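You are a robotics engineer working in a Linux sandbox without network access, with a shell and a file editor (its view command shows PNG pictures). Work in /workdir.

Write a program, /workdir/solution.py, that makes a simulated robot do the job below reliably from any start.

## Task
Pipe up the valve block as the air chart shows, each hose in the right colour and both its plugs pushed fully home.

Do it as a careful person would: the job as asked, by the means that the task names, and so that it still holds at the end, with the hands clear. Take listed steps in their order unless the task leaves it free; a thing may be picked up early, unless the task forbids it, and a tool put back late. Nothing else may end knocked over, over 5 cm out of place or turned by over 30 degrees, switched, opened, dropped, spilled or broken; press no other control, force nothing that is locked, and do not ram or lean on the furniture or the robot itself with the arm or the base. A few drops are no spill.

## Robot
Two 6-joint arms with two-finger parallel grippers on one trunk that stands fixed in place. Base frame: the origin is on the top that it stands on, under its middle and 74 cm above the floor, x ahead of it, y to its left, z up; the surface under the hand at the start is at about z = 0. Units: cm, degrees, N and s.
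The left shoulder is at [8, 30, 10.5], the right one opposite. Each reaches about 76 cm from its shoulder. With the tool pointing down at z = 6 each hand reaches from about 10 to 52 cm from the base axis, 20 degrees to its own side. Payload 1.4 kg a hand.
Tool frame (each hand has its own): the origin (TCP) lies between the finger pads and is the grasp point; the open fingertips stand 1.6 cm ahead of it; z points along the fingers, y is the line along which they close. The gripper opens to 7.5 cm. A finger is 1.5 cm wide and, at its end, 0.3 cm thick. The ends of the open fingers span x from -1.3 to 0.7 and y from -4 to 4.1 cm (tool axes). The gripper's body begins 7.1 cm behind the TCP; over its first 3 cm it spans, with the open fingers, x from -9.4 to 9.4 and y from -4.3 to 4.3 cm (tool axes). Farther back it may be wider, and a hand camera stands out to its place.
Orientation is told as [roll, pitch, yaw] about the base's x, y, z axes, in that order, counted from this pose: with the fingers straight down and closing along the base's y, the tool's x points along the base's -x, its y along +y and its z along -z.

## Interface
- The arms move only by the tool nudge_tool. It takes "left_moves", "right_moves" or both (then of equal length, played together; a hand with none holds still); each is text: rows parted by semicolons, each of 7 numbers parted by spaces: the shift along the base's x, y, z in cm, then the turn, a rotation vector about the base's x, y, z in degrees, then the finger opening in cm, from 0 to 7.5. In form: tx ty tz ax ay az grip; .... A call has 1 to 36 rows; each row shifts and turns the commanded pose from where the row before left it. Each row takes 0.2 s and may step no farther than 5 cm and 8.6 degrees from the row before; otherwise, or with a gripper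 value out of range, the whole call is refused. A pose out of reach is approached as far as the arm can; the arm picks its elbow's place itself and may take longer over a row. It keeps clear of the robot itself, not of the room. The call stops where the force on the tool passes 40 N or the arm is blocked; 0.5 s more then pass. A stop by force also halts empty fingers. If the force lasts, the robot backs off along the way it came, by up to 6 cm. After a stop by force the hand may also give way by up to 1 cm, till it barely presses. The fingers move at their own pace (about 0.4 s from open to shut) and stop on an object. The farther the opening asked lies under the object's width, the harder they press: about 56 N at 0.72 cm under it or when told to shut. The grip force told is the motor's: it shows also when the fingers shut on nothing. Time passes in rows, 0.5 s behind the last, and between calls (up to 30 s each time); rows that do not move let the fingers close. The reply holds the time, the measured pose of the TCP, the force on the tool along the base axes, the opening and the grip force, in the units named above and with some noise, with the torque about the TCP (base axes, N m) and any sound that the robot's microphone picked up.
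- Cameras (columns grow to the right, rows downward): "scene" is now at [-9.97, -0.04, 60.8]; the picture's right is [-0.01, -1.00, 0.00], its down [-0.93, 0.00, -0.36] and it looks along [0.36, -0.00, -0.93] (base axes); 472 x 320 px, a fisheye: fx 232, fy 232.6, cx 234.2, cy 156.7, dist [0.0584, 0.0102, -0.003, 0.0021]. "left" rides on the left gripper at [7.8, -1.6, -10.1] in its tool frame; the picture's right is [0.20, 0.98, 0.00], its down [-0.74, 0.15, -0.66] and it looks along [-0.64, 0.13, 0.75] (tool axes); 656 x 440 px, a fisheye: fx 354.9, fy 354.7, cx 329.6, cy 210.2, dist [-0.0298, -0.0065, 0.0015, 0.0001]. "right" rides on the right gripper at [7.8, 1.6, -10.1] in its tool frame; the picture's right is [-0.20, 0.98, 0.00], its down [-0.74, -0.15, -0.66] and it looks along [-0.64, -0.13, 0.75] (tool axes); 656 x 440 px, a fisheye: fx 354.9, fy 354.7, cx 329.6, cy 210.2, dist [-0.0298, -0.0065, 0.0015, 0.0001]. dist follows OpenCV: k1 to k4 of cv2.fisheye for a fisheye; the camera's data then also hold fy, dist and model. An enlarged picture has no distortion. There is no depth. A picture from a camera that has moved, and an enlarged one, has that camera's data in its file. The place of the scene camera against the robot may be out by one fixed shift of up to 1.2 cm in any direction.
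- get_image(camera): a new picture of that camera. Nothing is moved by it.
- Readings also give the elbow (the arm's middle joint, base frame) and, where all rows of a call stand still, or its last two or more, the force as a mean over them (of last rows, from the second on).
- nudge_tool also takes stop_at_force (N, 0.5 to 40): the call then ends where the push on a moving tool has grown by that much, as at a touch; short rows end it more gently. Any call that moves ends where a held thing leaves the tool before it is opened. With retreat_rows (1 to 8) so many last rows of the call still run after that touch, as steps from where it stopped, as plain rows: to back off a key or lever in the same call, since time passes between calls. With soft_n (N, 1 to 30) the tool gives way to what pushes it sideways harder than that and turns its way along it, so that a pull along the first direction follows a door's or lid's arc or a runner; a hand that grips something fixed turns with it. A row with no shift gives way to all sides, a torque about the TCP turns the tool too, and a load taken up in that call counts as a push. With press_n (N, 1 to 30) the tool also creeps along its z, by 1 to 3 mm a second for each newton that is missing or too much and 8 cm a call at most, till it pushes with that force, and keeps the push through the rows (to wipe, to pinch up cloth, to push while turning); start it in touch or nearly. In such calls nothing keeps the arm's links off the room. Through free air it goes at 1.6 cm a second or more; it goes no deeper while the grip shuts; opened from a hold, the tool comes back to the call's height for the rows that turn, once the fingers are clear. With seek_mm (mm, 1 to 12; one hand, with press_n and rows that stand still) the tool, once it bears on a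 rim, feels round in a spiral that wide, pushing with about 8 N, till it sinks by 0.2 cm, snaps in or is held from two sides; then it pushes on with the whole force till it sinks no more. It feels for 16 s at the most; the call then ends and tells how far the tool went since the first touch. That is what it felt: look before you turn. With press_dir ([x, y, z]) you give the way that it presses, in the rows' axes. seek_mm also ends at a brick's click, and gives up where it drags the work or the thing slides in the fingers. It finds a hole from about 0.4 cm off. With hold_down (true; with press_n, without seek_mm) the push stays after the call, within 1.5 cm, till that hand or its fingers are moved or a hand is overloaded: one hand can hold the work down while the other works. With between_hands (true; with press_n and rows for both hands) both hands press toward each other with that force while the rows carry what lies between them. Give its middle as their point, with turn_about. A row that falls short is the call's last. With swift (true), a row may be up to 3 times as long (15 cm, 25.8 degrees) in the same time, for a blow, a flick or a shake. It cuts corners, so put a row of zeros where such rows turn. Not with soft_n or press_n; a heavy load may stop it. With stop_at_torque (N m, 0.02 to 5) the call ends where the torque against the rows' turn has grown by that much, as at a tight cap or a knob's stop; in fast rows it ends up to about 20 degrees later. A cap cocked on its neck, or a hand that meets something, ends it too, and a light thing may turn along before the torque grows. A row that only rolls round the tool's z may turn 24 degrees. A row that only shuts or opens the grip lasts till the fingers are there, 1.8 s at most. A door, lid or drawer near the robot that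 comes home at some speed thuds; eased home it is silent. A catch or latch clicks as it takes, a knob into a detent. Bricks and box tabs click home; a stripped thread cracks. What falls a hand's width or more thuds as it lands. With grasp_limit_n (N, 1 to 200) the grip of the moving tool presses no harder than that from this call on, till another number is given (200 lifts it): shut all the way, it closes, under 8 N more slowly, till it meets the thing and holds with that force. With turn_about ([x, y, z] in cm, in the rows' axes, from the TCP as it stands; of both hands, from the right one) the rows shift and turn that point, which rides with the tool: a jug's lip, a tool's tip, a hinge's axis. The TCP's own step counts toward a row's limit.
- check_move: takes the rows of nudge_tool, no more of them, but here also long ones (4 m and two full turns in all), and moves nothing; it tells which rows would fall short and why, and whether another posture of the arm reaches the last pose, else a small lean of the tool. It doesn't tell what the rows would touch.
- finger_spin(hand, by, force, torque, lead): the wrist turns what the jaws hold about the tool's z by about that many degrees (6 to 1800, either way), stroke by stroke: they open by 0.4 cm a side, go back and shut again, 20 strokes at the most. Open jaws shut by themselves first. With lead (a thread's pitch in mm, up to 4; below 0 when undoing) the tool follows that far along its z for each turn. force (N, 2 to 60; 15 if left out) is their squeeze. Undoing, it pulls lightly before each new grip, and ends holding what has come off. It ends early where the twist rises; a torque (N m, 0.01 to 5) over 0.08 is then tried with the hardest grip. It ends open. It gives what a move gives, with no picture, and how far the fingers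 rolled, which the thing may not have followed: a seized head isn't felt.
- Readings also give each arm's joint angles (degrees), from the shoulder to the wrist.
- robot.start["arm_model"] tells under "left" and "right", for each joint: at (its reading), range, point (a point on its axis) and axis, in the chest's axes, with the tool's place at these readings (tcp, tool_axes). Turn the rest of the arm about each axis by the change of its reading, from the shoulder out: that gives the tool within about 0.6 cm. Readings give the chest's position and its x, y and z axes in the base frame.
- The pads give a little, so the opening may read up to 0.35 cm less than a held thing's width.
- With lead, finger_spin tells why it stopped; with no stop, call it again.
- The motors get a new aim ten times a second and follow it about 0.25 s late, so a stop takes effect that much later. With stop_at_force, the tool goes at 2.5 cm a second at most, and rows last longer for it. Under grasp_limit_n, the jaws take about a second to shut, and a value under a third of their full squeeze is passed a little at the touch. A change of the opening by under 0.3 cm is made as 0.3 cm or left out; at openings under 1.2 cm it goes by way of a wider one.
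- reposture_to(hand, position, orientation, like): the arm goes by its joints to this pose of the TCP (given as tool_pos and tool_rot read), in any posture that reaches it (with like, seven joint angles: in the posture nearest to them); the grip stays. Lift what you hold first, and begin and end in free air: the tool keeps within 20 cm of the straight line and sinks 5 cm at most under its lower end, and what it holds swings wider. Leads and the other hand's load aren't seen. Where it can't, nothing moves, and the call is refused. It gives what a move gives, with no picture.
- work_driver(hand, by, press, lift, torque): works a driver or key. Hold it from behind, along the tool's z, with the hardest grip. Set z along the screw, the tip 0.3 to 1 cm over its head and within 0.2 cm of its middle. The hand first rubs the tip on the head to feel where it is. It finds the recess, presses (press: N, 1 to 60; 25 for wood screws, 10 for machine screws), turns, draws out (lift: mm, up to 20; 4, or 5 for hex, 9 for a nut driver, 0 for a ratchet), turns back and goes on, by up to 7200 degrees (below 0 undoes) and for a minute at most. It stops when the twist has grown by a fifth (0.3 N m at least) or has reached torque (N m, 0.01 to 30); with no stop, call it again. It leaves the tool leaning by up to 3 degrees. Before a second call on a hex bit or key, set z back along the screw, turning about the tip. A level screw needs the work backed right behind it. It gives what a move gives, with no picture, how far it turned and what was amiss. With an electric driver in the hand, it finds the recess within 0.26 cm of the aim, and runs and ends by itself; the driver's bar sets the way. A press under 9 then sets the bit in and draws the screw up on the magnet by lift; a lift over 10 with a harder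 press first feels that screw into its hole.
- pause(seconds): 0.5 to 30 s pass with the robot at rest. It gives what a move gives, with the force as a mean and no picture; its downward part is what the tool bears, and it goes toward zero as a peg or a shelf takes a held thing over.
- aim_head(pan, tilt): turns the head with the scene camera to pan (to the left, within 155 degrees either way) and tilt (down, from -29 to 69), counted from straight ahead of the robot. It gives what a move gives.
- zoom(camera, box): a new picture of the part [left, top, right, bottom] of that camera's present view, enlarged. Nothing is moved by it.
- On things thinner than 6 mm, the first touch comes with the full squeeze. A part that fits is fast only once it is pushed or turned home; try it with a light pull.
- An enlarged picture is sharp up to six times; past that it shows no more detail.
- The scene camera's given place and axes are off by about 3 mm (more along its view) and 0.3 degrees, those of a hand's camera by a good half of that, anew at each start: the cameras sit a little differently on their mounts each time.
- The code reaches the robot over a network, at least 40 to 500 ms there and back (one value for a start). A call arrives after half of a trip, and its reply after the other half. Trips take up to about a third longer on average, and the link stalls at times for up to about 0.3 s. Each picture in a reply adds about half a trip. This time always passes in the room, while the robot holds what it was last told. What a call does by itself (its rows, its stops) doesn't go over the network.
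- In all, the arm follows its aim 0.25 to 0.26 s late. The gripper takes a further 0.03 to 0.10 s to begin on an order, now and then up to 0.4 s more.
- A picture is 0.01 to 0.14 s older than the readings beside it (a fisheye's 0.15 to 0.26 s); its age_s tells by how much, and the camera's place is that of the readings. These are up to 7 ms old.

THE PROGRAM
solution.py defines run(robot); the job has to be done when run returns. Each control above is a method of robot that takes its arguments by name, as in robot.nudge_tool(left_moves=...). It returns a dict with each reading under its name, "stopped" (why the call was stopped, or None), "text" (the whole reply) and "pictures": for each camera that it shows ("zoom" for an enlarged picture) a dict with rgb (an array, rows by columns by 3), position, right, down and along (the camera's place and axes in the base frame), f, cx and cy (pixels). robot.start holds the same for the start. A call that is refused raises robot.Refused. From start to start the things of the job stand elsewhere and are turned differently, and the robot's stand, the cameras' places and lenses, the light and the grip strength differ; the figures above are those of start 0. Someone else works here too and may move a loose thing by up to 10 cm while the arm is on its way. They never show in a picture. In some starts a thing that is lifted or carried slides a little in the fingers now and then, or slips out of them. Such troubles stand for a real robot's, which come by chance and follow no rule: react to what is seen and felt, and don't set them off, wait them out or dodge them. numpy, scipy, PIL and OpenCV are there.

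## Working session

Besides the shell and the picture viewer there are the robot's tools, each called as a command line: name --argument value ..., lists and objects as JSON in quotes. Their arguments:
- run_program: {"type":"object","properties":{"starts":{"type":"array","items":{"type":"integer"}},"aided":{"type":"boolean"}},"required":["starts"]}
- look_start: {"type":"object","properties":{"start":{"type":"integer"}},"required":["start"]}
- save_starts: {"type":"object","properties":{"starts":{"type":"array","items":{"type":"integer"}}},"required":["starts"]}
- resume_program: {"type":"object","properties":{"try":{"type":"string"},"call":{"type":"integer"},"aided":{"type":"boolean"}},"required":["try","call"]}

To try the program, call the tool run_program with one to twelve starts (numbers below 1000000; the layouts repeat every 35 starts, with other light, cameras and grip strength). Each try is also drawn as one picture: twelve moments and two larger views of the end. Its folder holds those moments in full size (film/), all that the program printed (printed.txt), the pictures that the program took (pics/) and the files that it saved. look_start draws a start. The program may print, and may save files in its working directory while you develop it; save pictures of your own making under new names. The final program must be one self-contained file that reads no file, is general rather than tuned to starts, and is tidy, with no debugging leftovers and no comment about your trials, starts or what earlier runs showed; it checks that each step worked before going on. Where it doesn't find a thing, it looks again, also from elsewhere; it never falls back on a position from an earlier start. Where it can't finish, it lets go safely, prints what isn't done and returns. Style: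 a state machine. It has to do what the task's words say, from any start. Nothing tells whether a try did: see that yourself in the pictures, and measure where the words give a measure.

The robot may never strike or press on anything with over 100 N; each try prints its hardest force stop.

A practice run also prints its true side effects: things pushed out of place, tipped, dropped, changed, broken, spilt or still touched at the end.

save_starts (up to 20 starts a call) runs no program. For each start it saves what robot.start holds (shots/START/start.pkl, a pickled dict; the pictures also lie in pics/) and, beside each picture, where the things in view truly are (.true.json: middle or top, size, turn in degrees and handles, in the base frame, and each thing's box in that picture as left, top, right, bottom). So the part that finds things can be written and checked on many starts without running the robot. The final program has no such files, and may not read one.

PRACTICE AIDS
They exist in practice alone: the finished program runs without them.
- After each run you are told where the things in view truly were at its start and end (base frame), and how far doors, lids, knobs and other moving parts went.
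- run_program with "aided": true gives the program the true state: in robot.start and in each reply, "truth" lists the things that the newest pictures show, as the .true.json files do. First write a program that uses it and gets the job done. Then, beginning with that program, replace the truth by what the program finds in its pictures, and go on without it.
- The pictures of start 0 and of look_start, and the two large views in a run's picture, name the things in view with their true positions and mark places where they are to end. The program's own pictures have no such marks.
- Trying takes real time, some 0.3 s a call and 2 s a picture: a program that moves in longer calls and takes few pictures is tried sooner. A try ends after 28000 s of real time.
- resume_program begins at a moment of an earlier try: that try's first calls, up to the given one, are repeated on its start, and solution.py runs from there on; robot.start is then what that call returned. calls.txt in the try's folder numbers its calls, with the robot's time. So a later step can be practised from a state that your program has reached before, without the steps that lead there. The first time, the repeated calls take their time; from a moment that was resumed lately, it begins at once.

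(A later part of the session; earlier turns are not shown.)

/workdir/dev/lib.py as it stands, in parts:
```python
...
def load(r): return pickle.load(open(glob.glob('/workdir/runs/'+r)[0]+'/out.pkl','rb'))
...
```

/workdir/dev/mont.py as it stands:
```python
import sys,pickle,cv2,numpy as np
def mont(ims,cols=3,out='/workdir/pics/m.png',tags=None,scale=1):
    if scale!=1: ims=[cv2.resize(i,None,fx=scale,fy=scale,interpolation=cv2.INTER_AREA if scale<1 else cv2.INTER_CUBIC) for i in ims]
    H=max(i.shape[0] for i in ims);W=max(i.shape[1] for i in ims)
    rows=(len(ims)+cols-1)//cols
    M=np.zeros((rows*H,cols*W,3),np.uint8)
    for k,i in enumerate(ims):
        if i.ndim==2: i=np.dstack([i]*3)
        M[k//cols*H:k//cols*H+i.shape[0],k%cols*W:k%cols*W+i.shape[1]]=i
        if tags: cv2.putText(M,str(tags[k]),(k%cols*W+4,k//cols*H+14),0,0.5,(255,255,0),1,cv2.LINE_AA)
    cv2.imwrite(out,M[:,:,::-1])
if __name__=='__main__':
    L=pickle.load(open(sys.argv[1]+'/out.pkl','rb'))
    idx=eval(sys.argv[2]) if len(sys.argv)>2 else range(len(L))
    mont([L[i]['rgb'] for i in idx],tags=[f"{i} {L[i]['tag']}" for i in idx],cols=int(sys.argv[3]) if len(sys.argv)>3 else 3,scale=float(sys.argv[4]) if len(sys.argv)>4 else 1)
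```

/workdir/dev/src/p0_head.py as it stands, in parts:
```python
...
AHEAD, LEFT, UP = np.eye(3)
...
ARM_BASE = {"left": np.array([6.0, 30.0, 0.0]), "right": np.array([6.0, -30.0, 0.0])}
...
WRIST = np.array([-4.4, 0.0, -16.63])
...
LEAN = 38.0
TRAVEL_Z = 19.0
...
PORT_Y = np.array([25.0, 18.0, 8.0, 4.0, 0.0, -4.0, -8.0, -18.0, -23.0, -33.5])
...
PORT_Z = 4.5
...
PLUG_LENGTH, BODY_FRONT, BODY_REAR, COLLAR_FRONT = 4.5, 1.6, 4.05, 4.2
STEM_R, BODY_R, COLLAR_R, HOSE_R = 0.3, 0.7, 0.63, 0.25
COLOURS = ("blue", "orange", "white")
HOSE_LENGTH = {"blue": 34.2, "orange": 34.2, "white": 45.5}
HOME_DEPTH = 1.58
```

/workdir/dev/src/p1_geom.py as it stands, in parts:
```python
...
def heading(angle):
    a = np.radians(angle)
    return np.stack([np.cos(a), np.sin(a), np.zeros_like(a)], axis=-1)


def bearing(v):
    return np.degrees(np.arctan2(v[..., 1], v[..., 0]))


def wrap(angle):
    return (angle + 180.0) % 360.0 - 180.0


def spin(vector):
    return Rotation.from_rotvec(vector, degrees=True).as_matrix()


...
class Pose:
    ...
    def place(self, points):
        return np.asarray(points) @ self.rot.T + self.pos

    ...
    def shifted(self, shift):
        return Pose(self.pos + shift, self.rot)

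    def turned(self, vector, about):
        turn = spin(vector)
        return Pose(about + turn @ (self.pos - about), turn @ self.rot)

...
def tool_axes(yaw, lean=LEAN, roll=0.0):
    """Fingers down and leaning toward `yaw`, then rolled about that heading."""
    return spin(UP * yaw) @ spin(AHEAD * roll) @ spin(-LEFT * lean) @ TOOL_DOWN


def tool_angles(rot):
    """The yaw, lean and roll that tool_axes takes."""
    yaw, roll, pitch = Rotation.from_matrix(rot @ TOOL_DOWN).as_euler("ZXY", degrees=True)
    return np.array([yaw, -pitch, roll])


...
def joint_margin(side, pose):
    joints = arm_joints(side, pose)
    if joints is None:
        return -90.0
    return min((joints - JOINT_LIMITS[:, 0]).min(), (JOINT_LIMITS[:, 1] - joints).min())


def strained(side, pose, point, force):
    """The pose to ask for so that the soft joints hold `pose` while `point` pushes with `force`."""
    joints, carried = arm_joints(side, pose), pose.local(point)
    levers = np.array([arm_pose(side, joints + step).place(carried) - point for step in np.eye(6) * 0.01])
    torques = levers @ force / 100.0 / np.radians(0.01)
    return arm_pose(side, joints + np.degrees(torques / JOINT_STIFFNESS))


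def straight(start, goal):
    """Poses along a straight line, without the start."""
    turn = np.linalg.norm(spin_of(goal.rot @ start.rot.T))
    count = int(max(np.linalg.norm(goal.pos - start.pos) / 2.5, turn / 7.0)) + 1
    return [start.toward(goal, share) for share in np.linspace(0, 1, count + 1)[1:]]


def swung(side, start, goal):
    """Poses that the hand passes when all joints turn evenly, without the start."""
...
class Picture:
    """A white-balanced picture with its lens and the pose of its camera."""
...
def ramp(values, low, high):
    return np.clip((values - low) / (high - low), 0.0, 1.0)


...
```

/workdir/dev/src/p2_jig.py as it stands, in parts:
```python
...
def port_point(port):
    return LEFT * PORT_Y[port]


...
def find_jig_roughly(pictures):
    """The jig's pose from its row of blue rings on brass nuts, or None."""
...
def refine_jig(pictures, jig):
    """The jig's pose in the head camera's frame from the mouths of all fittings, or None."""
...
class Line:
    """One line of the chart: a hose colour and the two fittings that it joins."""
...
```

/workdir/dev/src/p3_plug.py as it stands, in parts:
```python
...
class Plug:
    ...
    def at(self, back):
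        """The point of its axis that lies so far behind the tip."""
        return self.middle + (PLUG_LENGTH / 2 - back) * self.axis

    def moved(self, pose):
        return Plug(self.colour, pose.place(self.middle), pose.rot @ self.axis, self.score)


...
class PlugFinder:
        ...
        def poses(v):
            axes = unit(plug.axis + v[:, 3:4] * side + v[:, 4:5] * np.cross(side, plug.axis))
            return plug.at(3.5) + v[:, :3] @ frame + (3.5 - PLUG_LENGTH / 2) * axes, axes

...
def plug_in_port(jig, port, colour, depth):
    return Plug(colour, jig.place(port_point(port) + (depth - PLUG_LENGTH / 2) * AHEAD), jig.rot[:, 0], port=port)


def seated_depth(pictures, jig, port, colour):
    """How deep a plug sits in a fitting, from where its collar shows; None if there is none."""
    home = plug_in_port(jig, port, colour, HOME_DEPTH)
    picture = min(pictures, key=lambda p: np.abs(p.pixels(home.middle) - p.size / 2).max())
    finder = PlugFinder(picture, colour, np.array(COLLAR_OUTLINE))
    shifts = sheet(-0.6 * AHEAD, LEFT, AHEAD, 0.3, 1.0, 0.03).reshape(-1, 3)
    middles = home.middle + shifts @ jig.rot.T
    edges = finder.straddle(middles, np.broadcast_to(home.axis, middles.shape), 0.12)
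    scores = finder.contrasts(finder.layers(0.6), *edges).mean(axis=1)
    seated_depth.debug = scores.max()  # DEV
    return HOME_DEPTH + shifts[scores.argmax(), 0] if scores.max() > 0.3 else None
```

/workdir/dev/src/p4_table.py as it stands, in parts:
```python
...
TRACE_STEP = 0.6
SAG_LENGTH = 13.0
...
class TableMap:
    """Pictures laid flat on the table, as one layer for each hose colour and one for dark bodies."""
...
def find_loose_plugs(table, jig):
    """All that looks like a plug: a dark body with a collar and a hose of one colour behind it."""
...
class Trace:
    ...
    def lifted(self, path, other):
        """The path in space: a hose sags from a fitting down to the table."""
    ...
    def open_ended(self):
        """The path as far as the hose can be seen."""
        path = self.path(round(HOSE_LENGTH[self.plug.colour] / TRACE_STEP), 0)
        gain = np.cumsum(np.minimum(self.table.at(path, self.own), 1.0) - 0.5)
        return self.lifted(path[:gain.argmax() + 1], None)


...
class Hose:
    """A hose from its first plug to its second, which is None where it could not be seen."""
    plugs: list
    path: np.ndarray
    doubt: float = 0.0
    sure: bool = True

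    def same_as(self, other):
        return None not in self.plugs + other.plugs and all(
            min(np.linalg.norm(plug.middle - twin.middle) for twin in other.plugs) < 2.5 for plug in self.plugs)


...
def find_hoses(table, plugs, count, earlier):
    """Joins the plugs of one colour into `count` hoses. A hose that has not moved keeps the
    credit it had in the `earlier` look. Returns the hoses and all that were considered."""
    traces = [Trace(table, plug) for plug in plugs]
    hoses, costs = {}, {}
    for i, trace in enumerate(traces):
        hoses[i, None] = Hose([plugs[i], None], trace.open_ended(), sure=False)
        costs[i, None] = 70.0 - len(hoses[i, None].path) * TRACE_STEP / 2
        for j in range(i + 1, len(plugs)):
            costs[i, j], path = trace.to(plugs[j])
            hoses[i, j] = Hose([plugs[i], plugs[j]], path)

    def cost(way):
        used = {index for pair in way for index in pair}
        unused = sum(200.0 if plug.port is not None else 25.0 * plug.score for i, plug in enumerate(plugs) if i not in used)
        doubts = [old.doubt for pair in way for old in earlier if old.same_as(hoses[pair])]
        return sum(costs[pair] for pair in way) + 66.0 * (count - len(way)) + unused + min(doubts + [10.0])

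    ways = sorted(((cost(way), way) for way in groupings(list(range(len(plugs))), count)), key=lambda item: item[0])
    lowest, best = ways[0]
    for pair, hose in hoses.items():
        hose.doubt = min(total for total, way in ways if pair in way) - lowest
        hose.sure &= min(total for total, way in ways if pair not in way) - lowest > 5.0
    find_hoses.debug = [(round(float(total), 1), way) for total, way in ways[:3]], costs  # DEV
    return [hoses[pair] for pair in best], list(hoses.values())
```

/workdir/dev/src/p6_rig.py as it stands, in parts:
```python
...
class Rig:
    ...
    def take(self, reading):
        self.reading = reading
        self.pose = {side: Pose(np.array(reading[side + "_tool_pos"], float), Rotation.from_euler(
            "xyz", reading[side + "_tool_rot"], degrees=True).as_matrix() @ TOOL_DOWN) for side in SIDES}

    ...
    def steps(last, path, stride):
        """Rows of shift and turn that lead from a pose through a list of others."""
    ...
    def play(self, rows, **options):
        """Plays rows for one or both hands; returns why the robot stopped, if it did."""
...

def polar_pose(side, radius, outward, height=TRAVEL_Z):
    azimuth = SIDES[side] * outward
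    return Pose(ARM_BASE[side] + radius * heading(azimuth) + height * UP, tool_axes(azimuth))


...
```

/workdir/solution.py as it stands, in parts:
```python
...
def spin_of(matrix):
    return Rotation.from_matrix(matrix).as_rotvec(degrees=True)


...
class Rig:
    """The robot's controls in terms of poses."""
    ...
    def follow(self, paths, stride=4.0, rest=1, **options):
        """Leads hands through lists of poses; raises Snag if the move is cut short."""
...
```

```bash
cd /workdir/dev; python - <<'EOF'
p='/workdir/dev/src/p6_rig.py'; s=open(p).read()
s=s[:s.index('\n\ndef polar_pose')]
s+='''

class Thrust:
    """A straight push or pull on the held plug that allows for the give of the joints."""

    def __init__(self, rig, side, tip, direction):
        self.rig, self.side, self.tip, self.direction = rig, side, tip, direction
        self.start = self.aim = rig.pose[side]
        self.force = 0.0

    def travel(self):
        return (self.rig.pose[self.side].place(self.tip) - self.start.place(self.tip)) @ self.direction

    def bear(self, force, lead):
        """Asks for `force`, a little ahead of where the tip is; False if the robot broke off."""
        rig, side = self.rig, self.side
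        pose = self.start.shifted((self.travel() + lead) * self.direction)
        aim = strained(side, pose, pose.place(self.tip), force * self.direction)
        stopped = rig.play({side: rig.steps(self.aim, [aim], 0.6) + [np.zeros(6)] * 2})
        slack = force > 13.0 and -np.dot(rig.reading[side + "_contact_force"], self.direction) < 4.0
        self.aim, self.force = (rig.pose[side], 0.0) if stopped or slack else (aim, force)
        return not (stopped or slack)

    def relax(self):
        if self.force:
            self.bear(0.0, -0.015 * self.force)
'''
open(p,'w').write(s)
EOF
cat > src/p5_plan.py <<'EOF'


# ---------------------------------------------------------------- planning

GRIP_BACK = 3.35
PAD = np.array([0.0, 0.0, 1.1])
FINGER_END = np.array([0.3, 0.0, 1.6])
OPENING = 2.8
STANDOFF = 4.0
LIFT = 7.0
LEAST_MARGIN = 3.0
GRIP_STYLES = [(turn, roll) for turn in (0, -15, 15) for roll in (0, -14, 14)]
LOOKOUTS = [np.array([x, y, z]) for x, y, z in (
    (0, 0, 5.0), (-2, 0, 5.0), (0, 0, 7.0), (2, 0, 5.0), (0, -2.5, 6.0), (0, 2.5, 6.0), (-4, 0, 5.0), (-3, 0, 7.0),
    (0, 0, 9.0), (0, 0, 3.5), (-2.5, 0, 3.5))]
JIG_BOXES = [([-0.3, -41.0, -5.0], [30.0, 37.0, -3.7]), ([0.0, -37.0, -5.0], [30.0, 36.0, 4.6]),
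             ([1.5, -41.0, -5.0], [30.0, 37.0, 6.9]), ([2.8, -41.0, -5.0], [30.0, 37.0, 8.6]),
             ([17.0, -26.0, -5.0], [30.0, 26.0, 35.0])]
COLUMNS = np.array([[*ARM_BASE["left"][:2], 5.5, 16.0], [*ARM_BASE["right"][:2], 5.5, 16.0], [-2.0, 0.0, 3.5, 60.0]])


def hand_points(side):
    """The outline of the gripper with its camera and wrist, in the tool's frame."""
    fingers = [np.linspace([tip, sign * (OPENING / 2 + 0.3), 1.6], [root, sign * (OPENING / 2 + 2.0), -5.3], 6)
               for tip, root in ((0.7, 1.4), (-1.3, -9.4)) for sign in (-1, 1)]
    rail = itertools.product((1.4, -4.0, -9.4), (-4.3, 0.0, 4.3), (-7.1, -10.1))
    wrist = itertools.product((0.0, -8.8), (-4.0, 4.0), (-15.0, -22.0))
    camera = np.array([8.8, -1.8 * SIDES[side], -11.2]) + list(itertools.product((-2.0, 0.0, 2.0), repeat=3))
    return np.vstack([*fingers, list(rail), list(wrist), camera])


HAND = {side: hand_points(side) for side in SIDES}


def plug_grip(plug, turn=0.0, roll=0.0):
    """The hand's pose that holds a plug by its body, with the camera over the hose."""
    pitch = np.clip(np.degrees(np.arcsin(plug.axis[2])), -7.0, 7.0)
    rot = tool_axes(bearing(plug.axis) + turn, LEAN + pitch, roll)
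    return Pose(plug.at(GRIP_BACK) - rot @ PAD, rot)


def hose_grip(point, yaw, lean):
    """The hand's pose whose fingertips rest on the table on either side of a hose."""
    rot = tool_axes(yaw, lean)
    return Pose(np.append(point[:2], -0.45) - rot @ FINGER_END, rot)


def port_grip(jig, port, depth):
    return plug_grip(plug_in_port(jig, port, None, depth))


def polar_pose(side, radius, outward, height=TRAVEL_Z, lean=30.0):
    azimuth = SIDES[side] * outward
    return Pose(ARM_BASE[side] + radius * heading(azimuth) + height * UP, tool_axes(azimuth, lean))


def joined(side, poses):
    return [pose for start, goal in zip(poses, poses[1:]) for pose in swung(side, start, goal)]


def parking_poses(side):
    return [polar_pose(side, 30.0, 100.0), polar_pose(side, 39.0, 135.0)]


def turning_pose(side, pose, radius=24.0):
    """A high pose in which the arm swings round its base to where it faces `pose`."""
    return polar_pose(side, radius, SIDES[side] * bearing(pose.place(WRIST) - ARM_BASE[side]), 17.0)


class Room:
    """What the hands must keep clear of, and the ways that do."""

    def __init__(self, jig, table, seated):
        self.jig = jig
        boxes = JIG_BOXES + [(port_point(port) - [3.3, 0.7, 0.7], port_point(port) + [0.0, 0.7, 0.7]) for port in seated]
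        totes = jig.local(table.points[table.totes > 0])
        for sign in SIDES.values():
            tote = totes[sign * totes[:, 1] > 42.0]
            if len(tote):
                boxes.append(([*tote[:, :2].min(axis=0) - 0.8, -5.0], [70.0, tote[:, 1].max() + 0.8, 3.2]))
        self.lows, self.highs = np.array(boxes).swapaxes(0, 1)

    def clearance(self, side, pose):
        """The free space round a hand, less what its true pose may be off by."""
        points = pose.place(HAND[side])[:, None]
        local = self.jig.local(points)
        boxes = np.linalg.norm(np.maximum(np.maximum(self.lows - local, local - self.highs), 0.0), axis=-1)
        columns = np.maximum(np.linalg.norm(points[..., :2] - COLUMNS[:, :2], axis=-1) - COLUMNS[:, 2],
                             points[..., 2] - COLUMNS[:, 3])
        return (np.hstack([boxes, columns]).min(axis=1) - 0.2 - 0.07 * np.linalg.norm(HAND[side], axis=1)).min()

    def awkwardness(self, side, pose):
        """From 0 for an easy pose to about 5 for a tight one; infinite if it cannot be taken."""
        clearance = self.clearance(side, pose)
        margin = min(joint_margin(side, pose), joint_margin(side, pose.shifted(4.0 * UP))) if clearance > 0 else 0.0
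        if margin < LEAST_MARGIN:
            return np.inf
        return 2.0 * ramp(margin, 18.0, LEAST_MARGIN) + 2.5 * ramp(clearance, 1.5, 0.0)

    def passable(self, side, path, room, floor):
        return all(pose.pos[2] > floor and self.clearance(side, pose) > room and joint_margin(side, pose) > 1.5
                   for pose in path)

    def way_in(self, side, grip):
        """Poses that lead from the turning pose to a lookout over `grip`, or None."""
        for offset in LOOKOUTS:
            lookout = grip.shifted(offset)
            if not self.passable(side, [lookout], 1.8, 0.0):
                continue
            for rise, radius in itertools.product((4.0, 2.0, 0.0), (24.0, 30.0, 19.0)):
                above = lookout.shifted(rise * UP)
                turning = turning_pose(side, above, radius)
                path = [turning] + swung(side, turning, above) + [lookout]
                if self.passable(side, path, 1.6, lookout.pos[2] - 0.5):
                    return path
        return None

    def way_across(self, side, start, goal):
        """Poses that lift something from `start`, carry it over and lower it to `goal`, or None."""
        for height, back in itertools.product((LIFT + 1.5, LIFT - 0.5), (0.0, 3.0, 6.0)):
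            first, last = (Pose(np.append(pose.pos[:2], height), pose.rot) for pose in (start, goal))
            via = first.shifted(-back * AHEAD)
            for across in (straight(via, last), swung(side, via, last)):
                if self.passable(side, [first, via], 0.0, 0.0) and self.passable(side, across[1:], 0.7, 6.0):
                    return [first, via] + across + [goal]
        return None


@dataclass
class Move:
    """One trip of a hand: it fits a plug, pushes home a half-fitted one, or only shifts a hose."""
    kind: str
    cost: float
    side: str
    plug: Plug
    grip: Pose
    goal: Pose = None
    port: int = None
    style: tuple = (0.0, 0.0)
    way_in: list = field(default_factory=list)


class Planner:
    """Chooses the next move from what lies on the table."""

    def __init__(self, room, lines, hoses, failures, shifts):
        self.room, self.lines, self.hoses, self.failures, self.shifts = room, lines, hoses, failures, shifts
        self.port_costs = {(side, port): room.awkwardness(side, port_grip(room.jig, port, -STANDOFF))
                           + ramp(joint_margin(side, port_grip(room.jig, port, HOME_DEPTH)), 25.0, 10.0) * 3.0
                           for side in SIDES for port in range(len(PORT_Y))}

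    def next_move(self):
        wanted = list(self.wanted())
        fits = [move for want in wanted for move in self.fits(*want)]
        shift_cost = 5.5 + self.shifts
        move = self.first_passable(move for move in fits if move.cost < shift_cost)
        if move is None:
            shifts = [move for want in wanted for move in self.shifts_of(*want)]
            move = self.first_passable(shifts) or self.first_passable(fits)
        return move

    def first_passable(self, moves):
        for move in sorted(moves, key=lambda move: move.cost)[:40]:
            if move.kind == "push" or self.room.way_across(move.side, move.grip, move.goal):
                move.way_in = self.room.way_in(move.side, move.grip)
                if move.way_in:
                    return move
        return None

    def wanted(self):
        """The plugs that may be fitted next: each with its hose, its fittings and a bias."""
        taken = {plug.port for hose in self.hoses for plug in hose.plugs}
        half_done = {hose.plugs[0].colour for hose in self.hoses if len(hose.loose()) == 1}
        for hose in self.hoses:
            lines = [line for line in self.lines if line.colour == hose.plugs[0].colour]
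            if len(hose.loose()) == 1:
                seat = next(plug.port for plug in hose.plugs if plug.port is not None)
                ports = [port for line in lines if seat in line.ports for port in line.ports if port not in taken]
                yield hose, hose.loose()[0], ports, -1.5
            elif hose.loose() and hose.plugs[0].colour not in half_done:
                nearness = ramp(hose.path[:, 0].mean(), 32.0, 12.0)
                for end, plug in enumerate(sorted(hose.plugs, key=lambda plug: -plug.middle[1])):
                    yield hose, plug, [line.ports[end] for line in lines if taken.isdisjoint(line.ports)], nearness

    def clutter(self, hose, plug):
        """Points of all that lies about, but for a plug and the hose just behind it."""
        points = [other.path for other in self.hoses if other is not hose] + [hose.path_from(plug)[14:]]
        points += [other.at(np.arange(0.0, PLUG_LENGTH, 0.5)[:, None])
                   for each in self.hoses for other in each.plugs if other is not plug]
        return np.vstack(points)

    @staticmethod
    def crowding(clutter, plug):
        body = plug.at(np.array([[1.6], [2.6], [3.6], [4.4]]))
        return 6.0 * ramp(np.linalg.norm(clutter[:, None, :2] - body[:, :2], axis=-1).min(), 2.1, 0.9)

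    def setback(self, kind, side, place):
        """The cost of trying again what has failed here before."""
        return sum(1.5 + 1.5 * (move.side == side) for move in self.failures
                   if move.kind == kind and np.linalg.norm(move.grip.pos - place) < 3.0)

    def fits(self, hose, plug, ports, bias):
        if not plug.score or not (hose.sure or len(hose.loose()) == 2):
            return
        crowding = self.crowding(self.clutter(hose, plug), plug)
        for side, style in itertools.product(SIDES, GRIP_STYLES):
            grip = plug_grip(plug, *style)
            cost = bias + crowding + np.abs(style).sum() / 15.0 + self.setback("fit", side, grip.pos)
            cost += self.room.awkwardness(side, grip)
            for port in ports:
                total = cost + self.port_costs[side, port] + 0.01 * abs(PORT_Y[port])
                if np.isfinite(total):
                    yield Move("fit", total, side, plug, grip, port_grip(self.room.jig, port, -STANDOFF), port, style)

    def push_for(self, plug):
        grip = plug_grip(plug)
        return self.first_passable(
            Move("push", self.port_costs[side, plug.port] + self.setback("push", side, grip.pos), side, plug, grip,
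                 port=plug.port) for side in SIDES if np.isfinite(self.port_costs[side, plug.port]))

    def shifts_of(self, hose, plug, ports, bias):
        """Moves that take a hose behind its plug and lay the plug where it is easy to take."""
        path, clutter = hose.path_from(plug), self.clutter(hose, plug)
        far = next(other for other in hose.plugs if other is not plug)
        anchor = path[-1] if far.port is None else path[max(len(path) - round(SAG_LENGTH / TRACE_STEP), 0)]
        places = []
        for x, y, extra in itertools.product(np.arange(15.0, 29.0, 3.0), np.arange(-20.0, 21.0, 4.0), (0, -25, 25)):
            middle = np.array([x, plug.middle[1] + y, BODY_R])
            turn = wrap(bearing(middle - anchor) - bearing(plug.middle - anchor)) + extra
            motion = Pose(middle - plug.middle, np.eye(3)).turned(UP * turn, middle - plug.middle)
            motion = Pose(middle - motion.rot @ plug.middle, motion.rot)
            laid, distance = plug.moved(motion), np.linalg.norm(middle - plug.middle)
            stretch = np.linalg.norm(laid.at(PLUG_LENGTH) - path[-1]) - 0.92 * HOSE_LENGTH[plug.colour]
            if distance < 4.0 or (far.port is not None and stretch > 0):
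                continue
            ease = min(np.mean([self.room.awkwardness(side, plug_grip(laid).shifted(slip * AHEAD)) for slip in (-2, 2)])
                       + min(self.port_costs[side, port] for port in ports) for side in SIDES)
            push = max(np.linalg.norm(plug.middle - anchor) - np.linalg.norm(middle - anchor), 0.0)
            places.append((ease + self.crowding(clutter, laid) + 0.06 * distance + 0.1 * push + abs(extra) / 30.0, motion))
        places = [place for place in sorted(places, key=lambda place: place[0])[:12] if np.isfinite(place[0])]
        others = np.vstack([other.path for other in self.hoses if other is not hose] + [
            other.at(np.arange(0.0, PLUG_LENGTH)[:, None]) for each in self.hoses for other in each.plugs])
        for index, side, flip, lean in itertools.product(range(4, min(len(path) - 2, 30), 2), SIDES, (0, 180), (8, 25)):
            if path[index, 2] > 1.2:
                continue
            grip = hose_grip(path[index], bearing(path[index - 2] - path[index + 2]) + flip, lean)
            cost = (bias + self.room.awkwardness(side, grip) + 0.15 * index + self.setback("shift", side, grip.pos)
                    + 6.0 * ramp(np.linalg.norm((others - path[index])[:, :2], axis=1).min(), 2.4, 1.0))
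            for ease, motion in places if np.isfinite(cost) else []:
                goal = (motion @ grip).shifted(0.9 * UP)
                total = cost + ease + 0.5 * self.room.awkwardness(side, goal)
                if np.isfinite(total):
                    yield Move("shift", total, side, plug, grip, goal)
                    break
EOF
python - <<'EOF'
p='/workdir/dev/src/p5_plan.py'; s=open(p).read()
s=s.replace('''            motion = Pose(middle - plug.middle, np.eye(3)).turned(UP * turn, middle - plug.middle)
            motion = Pose(middle - motion.rot @ plug.middle, motion.rot)
''','''            motion = Pose(middle - spin(UP * turn) @ plug.middle, spin(UP * turn))
''')
open(p,'w').write(s)
p='/workdir/dev/src/p4_table.py'; s=open(p).read()
s=s.replace('''    """A hose from its first plug to its second, which is None where it could not be seen."""''','''    """A hose from its first plug to its second. A plug that is hidden has no score."""''')
s=s.replace('''    def same_as(self, other):
        return None not in self.plugs + other.plugs and all(
            min(np.linalg.norm(plug.middle - twin.middle) for twin in other.plugs) < 2.5 for plug in self.plugs)
''','''    def loose(self):
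        return [plug for plug in self.plugs if plug.port is None]

    def path_from(self, plug):
        return self.path if plug is self.plugs[0] else self.path[::-1]

    def same_as(self, other):
        return all(plug.score and min(np.linalg.norm(plug.middle - twin.middle) for twin in other.plugs) < 2.5
                   for plug in self.plugs)
''')
s=s.replace('''        """The path as far as the hose can be seen."""
''','''        """The hose as far as it can be seen."""
''')
s=s.replace('''        return self.lifted(path[:gain.argmax() + 1], None)
''','''        path = self.lifted(path[:max(gain.argmax(), 4) + 1], None)
        axis = heading(bearing(path[-1] - path[-4]))
        return Hose([self.plug, Plug(self.plug.colour, path[-1] + axis * PLUG_LENGTH / 2, axis)], path, sure=False)
''')
s=s.replace('Hose([plugs[i], None], trace.open_ended(), sure=False)','trace.open_ended()')
open(p,'w').write(s)
p='/workdir/dev/src/p3_plug.py'; s=open(p).read()
s=s.replace('''    return Plug(colour, jig.place(port_point(port) + (depth - PLUG_LENGTH / 2) * AHEAD), jig.rot[:, 0], port=port)''','''    return Plug(colour, jig.place(port_point(port) + (depth - PLUG_LENGTH / 2) * AHEAD), jig.rot[:, 0], 1.0, port)''')
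s=s.replace("scores.max() > 0.3 else None","scores.max() > 0.41 else None")
open(p,'w').write(s)
EOF
cat > t19.py <<'EOF'
from lib import *
LINES=[Line('white',(4,9)),Line('blue',(1,2)),Line('blue',(0,3)),Line('orange',(5,8)),Line('orange',(6,7))]
for s in eval(sys.argv[1]):
    L=load('009_start%d'%s); g=Picture(L[0]).gains; P=[Picture(p,g) for p in L[1:4]]
    jig=find_jig_roughly(P); jig=refine_jig([Picture(p,g) for p in L[4:7]],jig)
    for p in P: p.pose=p.pose.shifted(UP*(PORT_Z-jig.pos[2]))
    jig=jig.shifted(UP*(PORT_Z-jig.pos[2]))
    table=TableMap(P,np.array([22,2,0]),23,64)
    plugs=find_loose_plugs(table,jig)
    H=[]
    for col,n in zip(COLOURS,(2,2,1)): H+=find_hoses(table,[p for p in plugs if p.colour==col][:6],n,[])[0]
    room=Room(jig,table,[]); t0=time.time(); pl=Planner(room,LINES,H,[],0)
    print('==',s,jig.pos,'ports',[[round(float(pl.port_costs[sd,p]),1) for p in range(10)] for sd in SIDES])
    for w in pl.wanted():
        F=list(pl.fits(*w)); m=pl.first_passable(F); t1=time.time()
        txt='%-6s %s %4.0f crowd %.1f n%d '%(w[1].colour,w[1].middle[:2],bearing(w[1].axis),pl.crowding(pl.clutter(w[0],w[1]),w[1]),len(F))
        if F: txt+='best %.1f '%min(f.cost for f in F)
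        if m: txt+='-> %.1f %s %d %s look %s'%(m.cost,m.side,m.port,m.style,m.way_in[-1].pos-m.grip.pos)
        if not m or m.cost>5.5:
            m=pl.first_passable(pl.shifts_of(*w))
            txt+='\n          SHIFT '+('%.1f %s %s %s -> %s %.0f (%.1fs)'%(m.cost,m.side,m.grip.pos,tool_angles(m.grip.rot),m.goal.pos,tool_angles(m.goal.rot)[0],time.time()-t1) if m else 'none')
        print(txt)
EOF
python t19.py "[1,3,6,8,9,14]"
```

```text
== 1 [38.38  0.14  4.5 ] ports [[0.0, 0.0, 0.0, 0.0, 0.0, 0.0, 0.0, inf, inf, inf], [inf, inf, 0.0, 0.0, 0.0, 0.0, 0.0, 0.0, 0.0, 1.2]]
blue   [19.47 33.75]   82 crowd 0.0 n10 best 1.9 -> 1.9 left 1 (0, 0) look [0. 0. 5.]
blue   [12.53 -4.15]  -98 crowd 0.0 n16 best 0.8 -> 0.8 left 3 (0, 0) look [0. 0. 5.]
blue   [21.19 41.11]  112 crowd 0.0 n14 best 1.2 -> 1.2 left 1 (0, 0) look [0. 0. 5.]
blue   [32.34  4.27]  -75 crowd 0.0 n12 best 0.3 -> 0.3 left 3 (0, 0) look [0. 0. 5.]
orange [23.33  2.95]   98 crowd 0.0 n18 best 0.3 -> 0.3 right 5 (0, 0) look [0. 0. 5.]
orange [ 30.07 -34.95]  -83 crowd 0.0 n16 best 0.5 -> 0.5 right 7 (0, 0) look [0. 0. 5.]
orange [27.41 -6.09]   68 crowd 1.5 n18 best 2.1 -> 2.1 right 5 (0, 0) look [0. 0. 5.]
orange [ 14.79 -42.31] -112 crowd 0.0 n10 best 0.8 -> 0.8 right 7 (0, 0) look [0. 0. 5.]
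white  [ 9.52 17.68]  120 crowd 0.0 n9 best 0.7 -> 0.7 right 4 (0, 0) look [0. 0. 5.]
white  [ 22.47 -29.75]  -83 crowd 0.0 n4 best 3.4 
          SHIFT 4.6 left [ 19.25 -17.41   1.13] [-73.5  25.    0. ] -> [ 22.98 -21.64   2.03] -70 (0.2s)
== 3 [37.66 -0.37  4.5 ] ports [[0.0, 0.0, 0.0, 0.0, 0.0, 0.0, 0.0, inf, inf, inf], [inf, inf, 0.0, 0.0, 0.0, 0.0, 0.0, 0.0, 0.0, 2.2]]
blue   [23.13 30.15]   98 crowd 0.0 n4 best 3.6 -> 3.6 left 1 (-15, 0) look [0. 0. 5.]
blue   [11.56 -3.33] -142 crowd 6.0 n18 best 6.6 -> 6.6 left 3 (0, 0) look [0. 0. 5.]
          SHIFT 2.3 left [15.83  0.23  1.18] [-136.5    8.     0. ] -> [24.03 -2.67  2.08] -119 (0.3s)
blue   [29.53 45.35]   98 crowd 0.0 n10 best 1.2 -> 1.2 left 1 (-15, 0) look [0. 0. 5.]
blue   [33.27  7.25]  -83 crowd 0.0 n6 best 1.0 -> 1.0 left 3 (0, 14) look [0. 0. 5.]
orange [11.19  4.91]  112 crowd 0.0 n18 best 0.9 -> 0.9 right 5 (0, 0) look [0. 0. 5.]
orange [ 14.33 -32.75]  -98 crowd 0.0 n0 
          SHIFT 5.9 left [ 15.79 -18.86   1.13] [-102.   25.    0.] -> [ 20.26 -22.8    2.03] -93 (0.2s)
orange [32.13 -9.45]   98 crowd 0.0 n6 best 1.7 -> 1.7 right 5 (0, -14) look [0. 0. 5.]
orange [ 35.8  -47.75]  -90 crowd 0.0 n2 best 3.0 -> 3.0 right 7 (15, 14) look [-2.  0.  5.]
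white  [19.27 33.95]   82 crowd 0.0 n5 best 1.5 -> 1.5 left 4 (0, 0) look [0. 0. 5.]
white  [ 16.93 -15.15]  -98 crowd 5.2 n0 
          SHIFT 4.9 right [ 17.69 -10.63   1.18] [85.5  8.   0. ] -> [ 27.02 -30.57   2.08] 95 (0.3s)
== 6 [37.03  0.28  4.5 ] ports [[1.0, 0.0, 0.0, 0.0, 0.0, 0.0, 0.0, inf, inf, inf], [inf, inf, 0.0, 0.0, 0.0, 0.0, 0.0, 0.0, 0.0, inf]]
blue   [28.13 47.95]   98 crowd 0.0 n12 best 0.7 -> 0.7 left 1 (0, 0) look [-2.  0.  5.]
blue   [34.6  10.25]  -90 crowd 0.0 n2 best 4.5 -> 4.5 left 3 (15, 14) look [-2.  0.  5.]
blue   [33.6  41.15]   90 crowd 0.0 n2 best 2.2 -> 2.2 left 1 (-15, -14) look [-2.  0.  5.]
blue   [30.73  2.85]  -98 crowd 0.0 n6 best 1.0 -> 1.0 left 3 (0, 14) look [0. 0. 5.]
orange [21.6   7.55]   90 crowd 0.0 n18 best 0.6 -> 0.6 right 5 (0, 0) look [0. 0. 5.]
orange [ 21.   -30.95]  -90 crowd 0.0 n6 best 2.8 -> 2.8 right 7 (15, 0) look [0. 0. 5.]
orange [32.27 -5.85]   82 crowd 0.0 n10 best 1.1 -> 1.1 right 5 (0, -14) look [0. 0. 5.]
orange [ 27.13 -43.75]  -98 crowd 0.0 n12 best 0.3 -> 0.3 right 7 (0, 0) look [0. 0. 5.]
white  [19.2  18.75]   90 crowd 0.0 n9 best 0.7 -> 0.7 right 4 (0, 0) look [0. 0. 5.]
white  [ 15.93 -30.75]  -98 crowd 0.0 n0 
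          SHIFT none
== 8 [37.13 14.71  4.5 ] ports [[0.0, inf, 0.0, 0.0, 0.0, 0.0, 0.0, 0.0, 0.0, inf], [inf, inf, inf, inf, 0.0, 0.0, 0.0, 0.0, 0.0, 0.0]]
blue   [13.33 46.55]   98 crowd 0.0 n4 best 2.0 
          SHIFT 2.2 left [13.75 40.98  1.18] [96.  8.  0.] -> [15.09 48.96  2.08] 93 (0.2s)
blue   [17.67  8.45]  -83 crowd 2.5 n8 best 4.4 
          SHIFT 6.8 right [16.   17.95  1.13] [94.5 25.   0. ] -> [16.36 13.96  2.03] 94 (0.2s)
blue   [27.26 47.13]  105 crowd 0.0 n4 best 1.3 -> 1.3 left 0 (-15, 0) look [0. 0. 5.]
blue   [33.67  9.25]  -83 crowd 0.0 n4 best 2.2 -> 2.2 left 3 (0, 14) look [-2.  0.  5.]
orange [24.33 17.35]   98 crowd 0.0 n18 best 0.3 -> 0.3 right 5 (0, 0) look [0. 0. 5.]
orange [ 30.27 -20.55]  -83 crowd 0.0 n16 best 0.4 -> 0.4 left 7 (0, 0) look [0. 0. 5.]
orange [14.6  24.15]   90 crowd 5.4 n6 best 7.3 -> 7.3 right 5 (0, 14) look [0. 0. 5.]
          SHIFT 3.1 right [14.12 14.37  1.13] [82.5 25.   0. ] -> [18.81 14.61  2.03] 72 (0.2s)
orange [ 12.33 -14.15]  -98 crowd 0.0 n16 best 1.1 -> 1.1 left 7 (0, 0) look [0. 0. 5.]
white  [20.47 44.15]   82 crowd 0.0 n7 best 1.2 -> 1.2 left 4 (0, 0) look [0. 0. 5.]
white  [14.13 -4.95]  -98 crowd 3.1 n0 
          SHIFT 7.2 left [14.93  6.06  1.13] [-88.5  25.    0. ] -> [ 20.81 -15.81   2.03] -50 (0.3s)
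== 9 [37.68  4.77  4.5 ] ports [[2.3, 0.0, 0.0, 0.0, 0.0, 0.0, 0.0, 0.0, inf, inf], [inf, inf, 0.0, 0.0, 0.0, 0.0, 0.0, 0.0, 0.0, 2.1]]
blue   [26.21 49.71]   68 crowd 0.0 n18 best 0.7 -> 0.7 left 1 (0, 0) look [0. 0. 5.]
blue   [17.06 12.07] -105 crowd 0.0 n14 best 0.6 -> 1.5 left 3 (0, -14) look [0. 0. 5.]
blue   [32.8  41.35]   90 crowd 0.0 n6 best 2.1 -> 2.1 left 1 (-15, -14) look [0. 0. 5.]
blue   [34.8   2.85]  -90 crowd 0.0 n2 best 3.7 -> 3.7 left 3 (15, 14) look [-2.  0.  5.]
orange [33.61  7.91]   68 crowd 6.0 n8 best 7.1 -> 7.1 right 5 (0, -14) look [0. 0. 5.]
          SHIFT 4.1 left [28.17 -6.88  1.18] [-109.5    8.     0. ] -> [22.75 -7.8   2.08] -94 (0.3s)
orange [ 26.93 -29.75]  -98 crowd 0.0 n7 best 1.3 -> 1.3 left 7 (0, 14) look [0. 0. 5.]
orange [31.07 -2.25]   82 crowd 6.0 n12 best 6.0 -> 6.0 right 5 (0, 0) look [0. 0. 5.]
          SHIFT 2.4 left [ 30.92 -13.08   1.13] [-90.  25.   0.] -> [27.82 -9.05  2.03] -85 (0.3s)
orange [ 34.87 -40.15]  -83 crowd 0.0 n6 best 2.3 -> 2.3 right 7 (15, 14) look [0. 0. 5.]
white  [23.26 34.53]  105 crowd 2.6 n4 best 4.6 -> 4.6 left 4 (-15, 0) look [0. 0. 5.]
white  [ 33.47 -13.75]  -83 crowd 0.0 n0 
          SHIFT 8.7 left [29.61  5.02  1.13] [-84.  25.   0.] -> [ 15.94 -16.36   2.03] -71 (0.3s)
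== 14 [37.    9.52  4.5 ] ports [[inf, inf, 0.0, 0.0, 0.0, 0.0, 0.0, 0.0, 0.0, inf], [inf, inf, inf, 0.0, 0.0, 0.0, 0.0, 0.0, 0.0, 0.0]]
blue   [23.14 40.73]   75 crowd 0.0 n0 
          SHIFT none
blue   [14.86  3.27] -105 crowd 0.0 n18 best 0.7 -> 0.7 left 3 (0, 0) look [0. 0. 5.]
blue   [13.59 46.91]  112 crowd 0.0 n0 
          SHIFT none
blue   [27.01 10.89]  -67 crowd 0.2 n18 best 0.8 -> 0.8 left 3 (0, 0) look [0. 0. 5.]
orange [15.79  9.91]  112 crowd 6.0 n18 best 6.6 -> 6.6 right 5 (0, 0) look [0. 0. 5.]
          SHIFT 1.8 left [18.22  4.24  1.18] [-66.   8.   0.] -> [22.51  7.93  2.08] -75 (0.2s)
orange [ 23.8  -26.95]  -90 crowd 0.0 n18 best 0.7 -> 0.7 left 7 (0, 0) look [0. 0. 5.]
orange [28.    2.35]   90 crowd 0.0 n16 best 0.2 -> 0.2 right 5 (0, 0) look [0. 0. 5.]
orange [ 28.8  -35.95]  -90 crowd 0.0 n12 best 0.4 -> 0.4 right 7 (0, 0) look [0. 0. 5.]
white  [27.27 38.55]   82 crowd 0.0 n9 best 0.4 -> 0.4 left 4 (0, 0) look [0. 0. 5.]
white  [ 20.73 -10.55]  -98 crowd 6.0 n0 
          SHIFT 6.1 left [21.81  2.79  1.13] [-100.5   25.     0. ] -> [ 15.81 -18.22   2.03] -73 (0.3s)
```

```bash
cd /workdir; cat > dev/e9.py <<'EOF'
def first_way_to_park(side, start):
    yaw, lean, roll = tool_angles(start.rot)
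    top = Pose(np.append(start.pos[:2], max(TRAVEL_Z, start.pos[2])), tool_axes(yaw, max(lean, 12.0), roll))
    return straight(start, top) + joined(side, [top]+parking_poses(side))
def run(robot):
    rig=Rig(robot); out=[]
    rig.follow({s:first_way_to_park(s,rig.pose[s]) for s in SIDES})
    side='left'
    rig.follow({side:joined(side,[rig.pose[side],polar_pose(side,30,100),polar_pose(side,28,0,15)])})
    def sweep(tag,poses):
        last=rig.pose[side]; rows=[]
        for p in poses:
            rows.append(' '.join('%.3f'%v for v in (*(p.pos-last.pos),*spin_of(p.rot@last.rot.T),2.8))); last=p
        try: t=robot.check_move(left_moves='; '.join(rows))['text']
        except robot.Refused as e: t='REFUSED '+str(e)
        out.append((tag,[(p.pos,p.rot) for p in poses],t))
    for z in (1.6,5.4,9):
        for lean in (38,8):
            for yaw in (0,20,-20,45,-45,70,-70,90,-90,110,-110):
                rot=tool_axes(yaw,lean)
                sweep((z,lean,yaw),[Pose(ARM_BASE[side]+np.array([r,0,z]),rot) for r in np.r_[28,np.arange(25,4,-0.6)]])
    for lean in (38,8):
        for yaw in (-90,-130,-50):
            for y in (0,-6,6):
                sweep(('post',lean,yaw,y),[Pose(np.array([x,y,1.6]),tool_axes(yaw,lean)) for x in np.r_[20,np.arange(16,0,-0.6)]])
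    import pickle; pickle.dump(out,open('probe.pkl','wb'))
EOF
cat dev/src/p*.py dev/e9.py > solution.py
```

```text
(no output)
```

run_program --starts '[0]' --aided true

```text
start 0: the program ran to its end; ended at 33 s after 86 calls; force stops 0; side effects: none; picture: runs/012_start0/film.png
truly, at the start (base frame, cm): blue air hose middle [31.1, 28.4, 0.3]; blue hose plug middle [31.7, 47.4, 0.7], turned 177.0 degrees; blue hose plug middle [30.4, 9.3, 0.7], turned -2.0 degrees; blue air hose middle [17.5, 23.7, 0.3]; blue hose plug middle [23.6, 41.8, 0.7], turned 160.0 degrees; blue hose plug middle [11.3, 5.7, 0.7], turned -18.0 degrees; orange air hose middle [27.7, -7.7, 0.4]; orange hose plug middle [24.5, 11.0, 1.1], turned -179.0 degrees; orange hose plug middle [32.1, -26.3, 0.6], turned 13.0 degrees; orange air hose middle [19.4, -8.3, 0.4]; orange hose plug middle [15.9, 10.4, 0.6], turned -173.0 degrees; orange hose plug middle [24.5, -26.7, 0.6], turned 15.0 degrees; white air hose middle [23.0, 4.7, 0.5]; white hose plug middle [27.7, 28.8, 0.7], turned 169.0 degrees; white hose plug middle [15.2, -18.3, 0.7], turned -61.0 degrees; blue stock tote middle [32.0, -55.0, 3.8], turned -90.0 degrees
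truly, at the end (base frame, cm): blue air hose middle [31.1, 28.4, 0.3]; blue hose plug middle [31.7, 47.4, 0.7], turned 177.0 degrees; blue hose plug middle [30.4, 9.3, 0.7], turned -2.0 degrees; blue air hose middle [17.5, 23.7, 0.3]; blue hose plug middle [23.6, 41.8, 0.7], turned 160.0 degrees; blue hose plug middle [11.3, 5.7, 0.7], turned -18.0 degrees; orange air hose middle [27.7, -7.7, 0.4]; orange hose plug middle [24.5, 11.0, 1.1], turned -179.0 degrees; orange hose plug middle [32.1, -26.3, 0.6], turned 13.0 degrees; orange air hose middle [19.4, -8.3, 0.4]; orange hose plug middle [15.9, 10.4, 0.6], turned -173.0 degrees; orange hose plug middle [24.5, -26.7, 0.6], turned 15.0 degrees; white air hose middle [23.0, 4.7, 0.5]; white hose plug middle [27.7, 28.8, 0.7], turned 169.0 degrees; white hose plug middle [15.2, -18.3, 0.7], turned -61.0 degrees; blue stock tote middle [32.0, 65.0, 3.8], turned -90.0 degrees
```

```bash
cd /workdir/dev; cat > t20.py <<'EOF'
from lib import *
import re
O=pickle.load(open('/workdir/runs/012_start0/probe.pkl','rb'))
print(O[0][2][:900]); print(O[7][2][:900]); print(O[-1][2][:600])
EOF
python t20.py
```

```text
left hand would fall short: row 13, 14, 15, 16, 17, 18, 19, 20, 21, 22, 23, 24, 25, 26, 27, 28, 29, 30, 31, 32, 33, 34, 35, 36 (row 13: the arm would meet the robot's body; short by 0.4 cm and 0.0 degrees; no clear posture reaches the last pose from here)
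left hand would fall short: row 18, 19, 20, 21, 22, 23, 24, 25, 26, 27, 28, 29, 30, 31, 32, 33, 34, 35, 36 (row 18: joint 6 at its end (1 is at the shoulder); short by 0.6 cm and 0.0 degrees; no clear posture reaches the last pose from here)
left hand would fall short: row 15, 16, 17, 18, 19, 20, 21, 22, 23, 24, 25, 26, 27, 28 (row 15: the arm would meet the robot's body; short by 0.6 cm and 0.0 degrees; no clear posture reaches the last pose from here)
```

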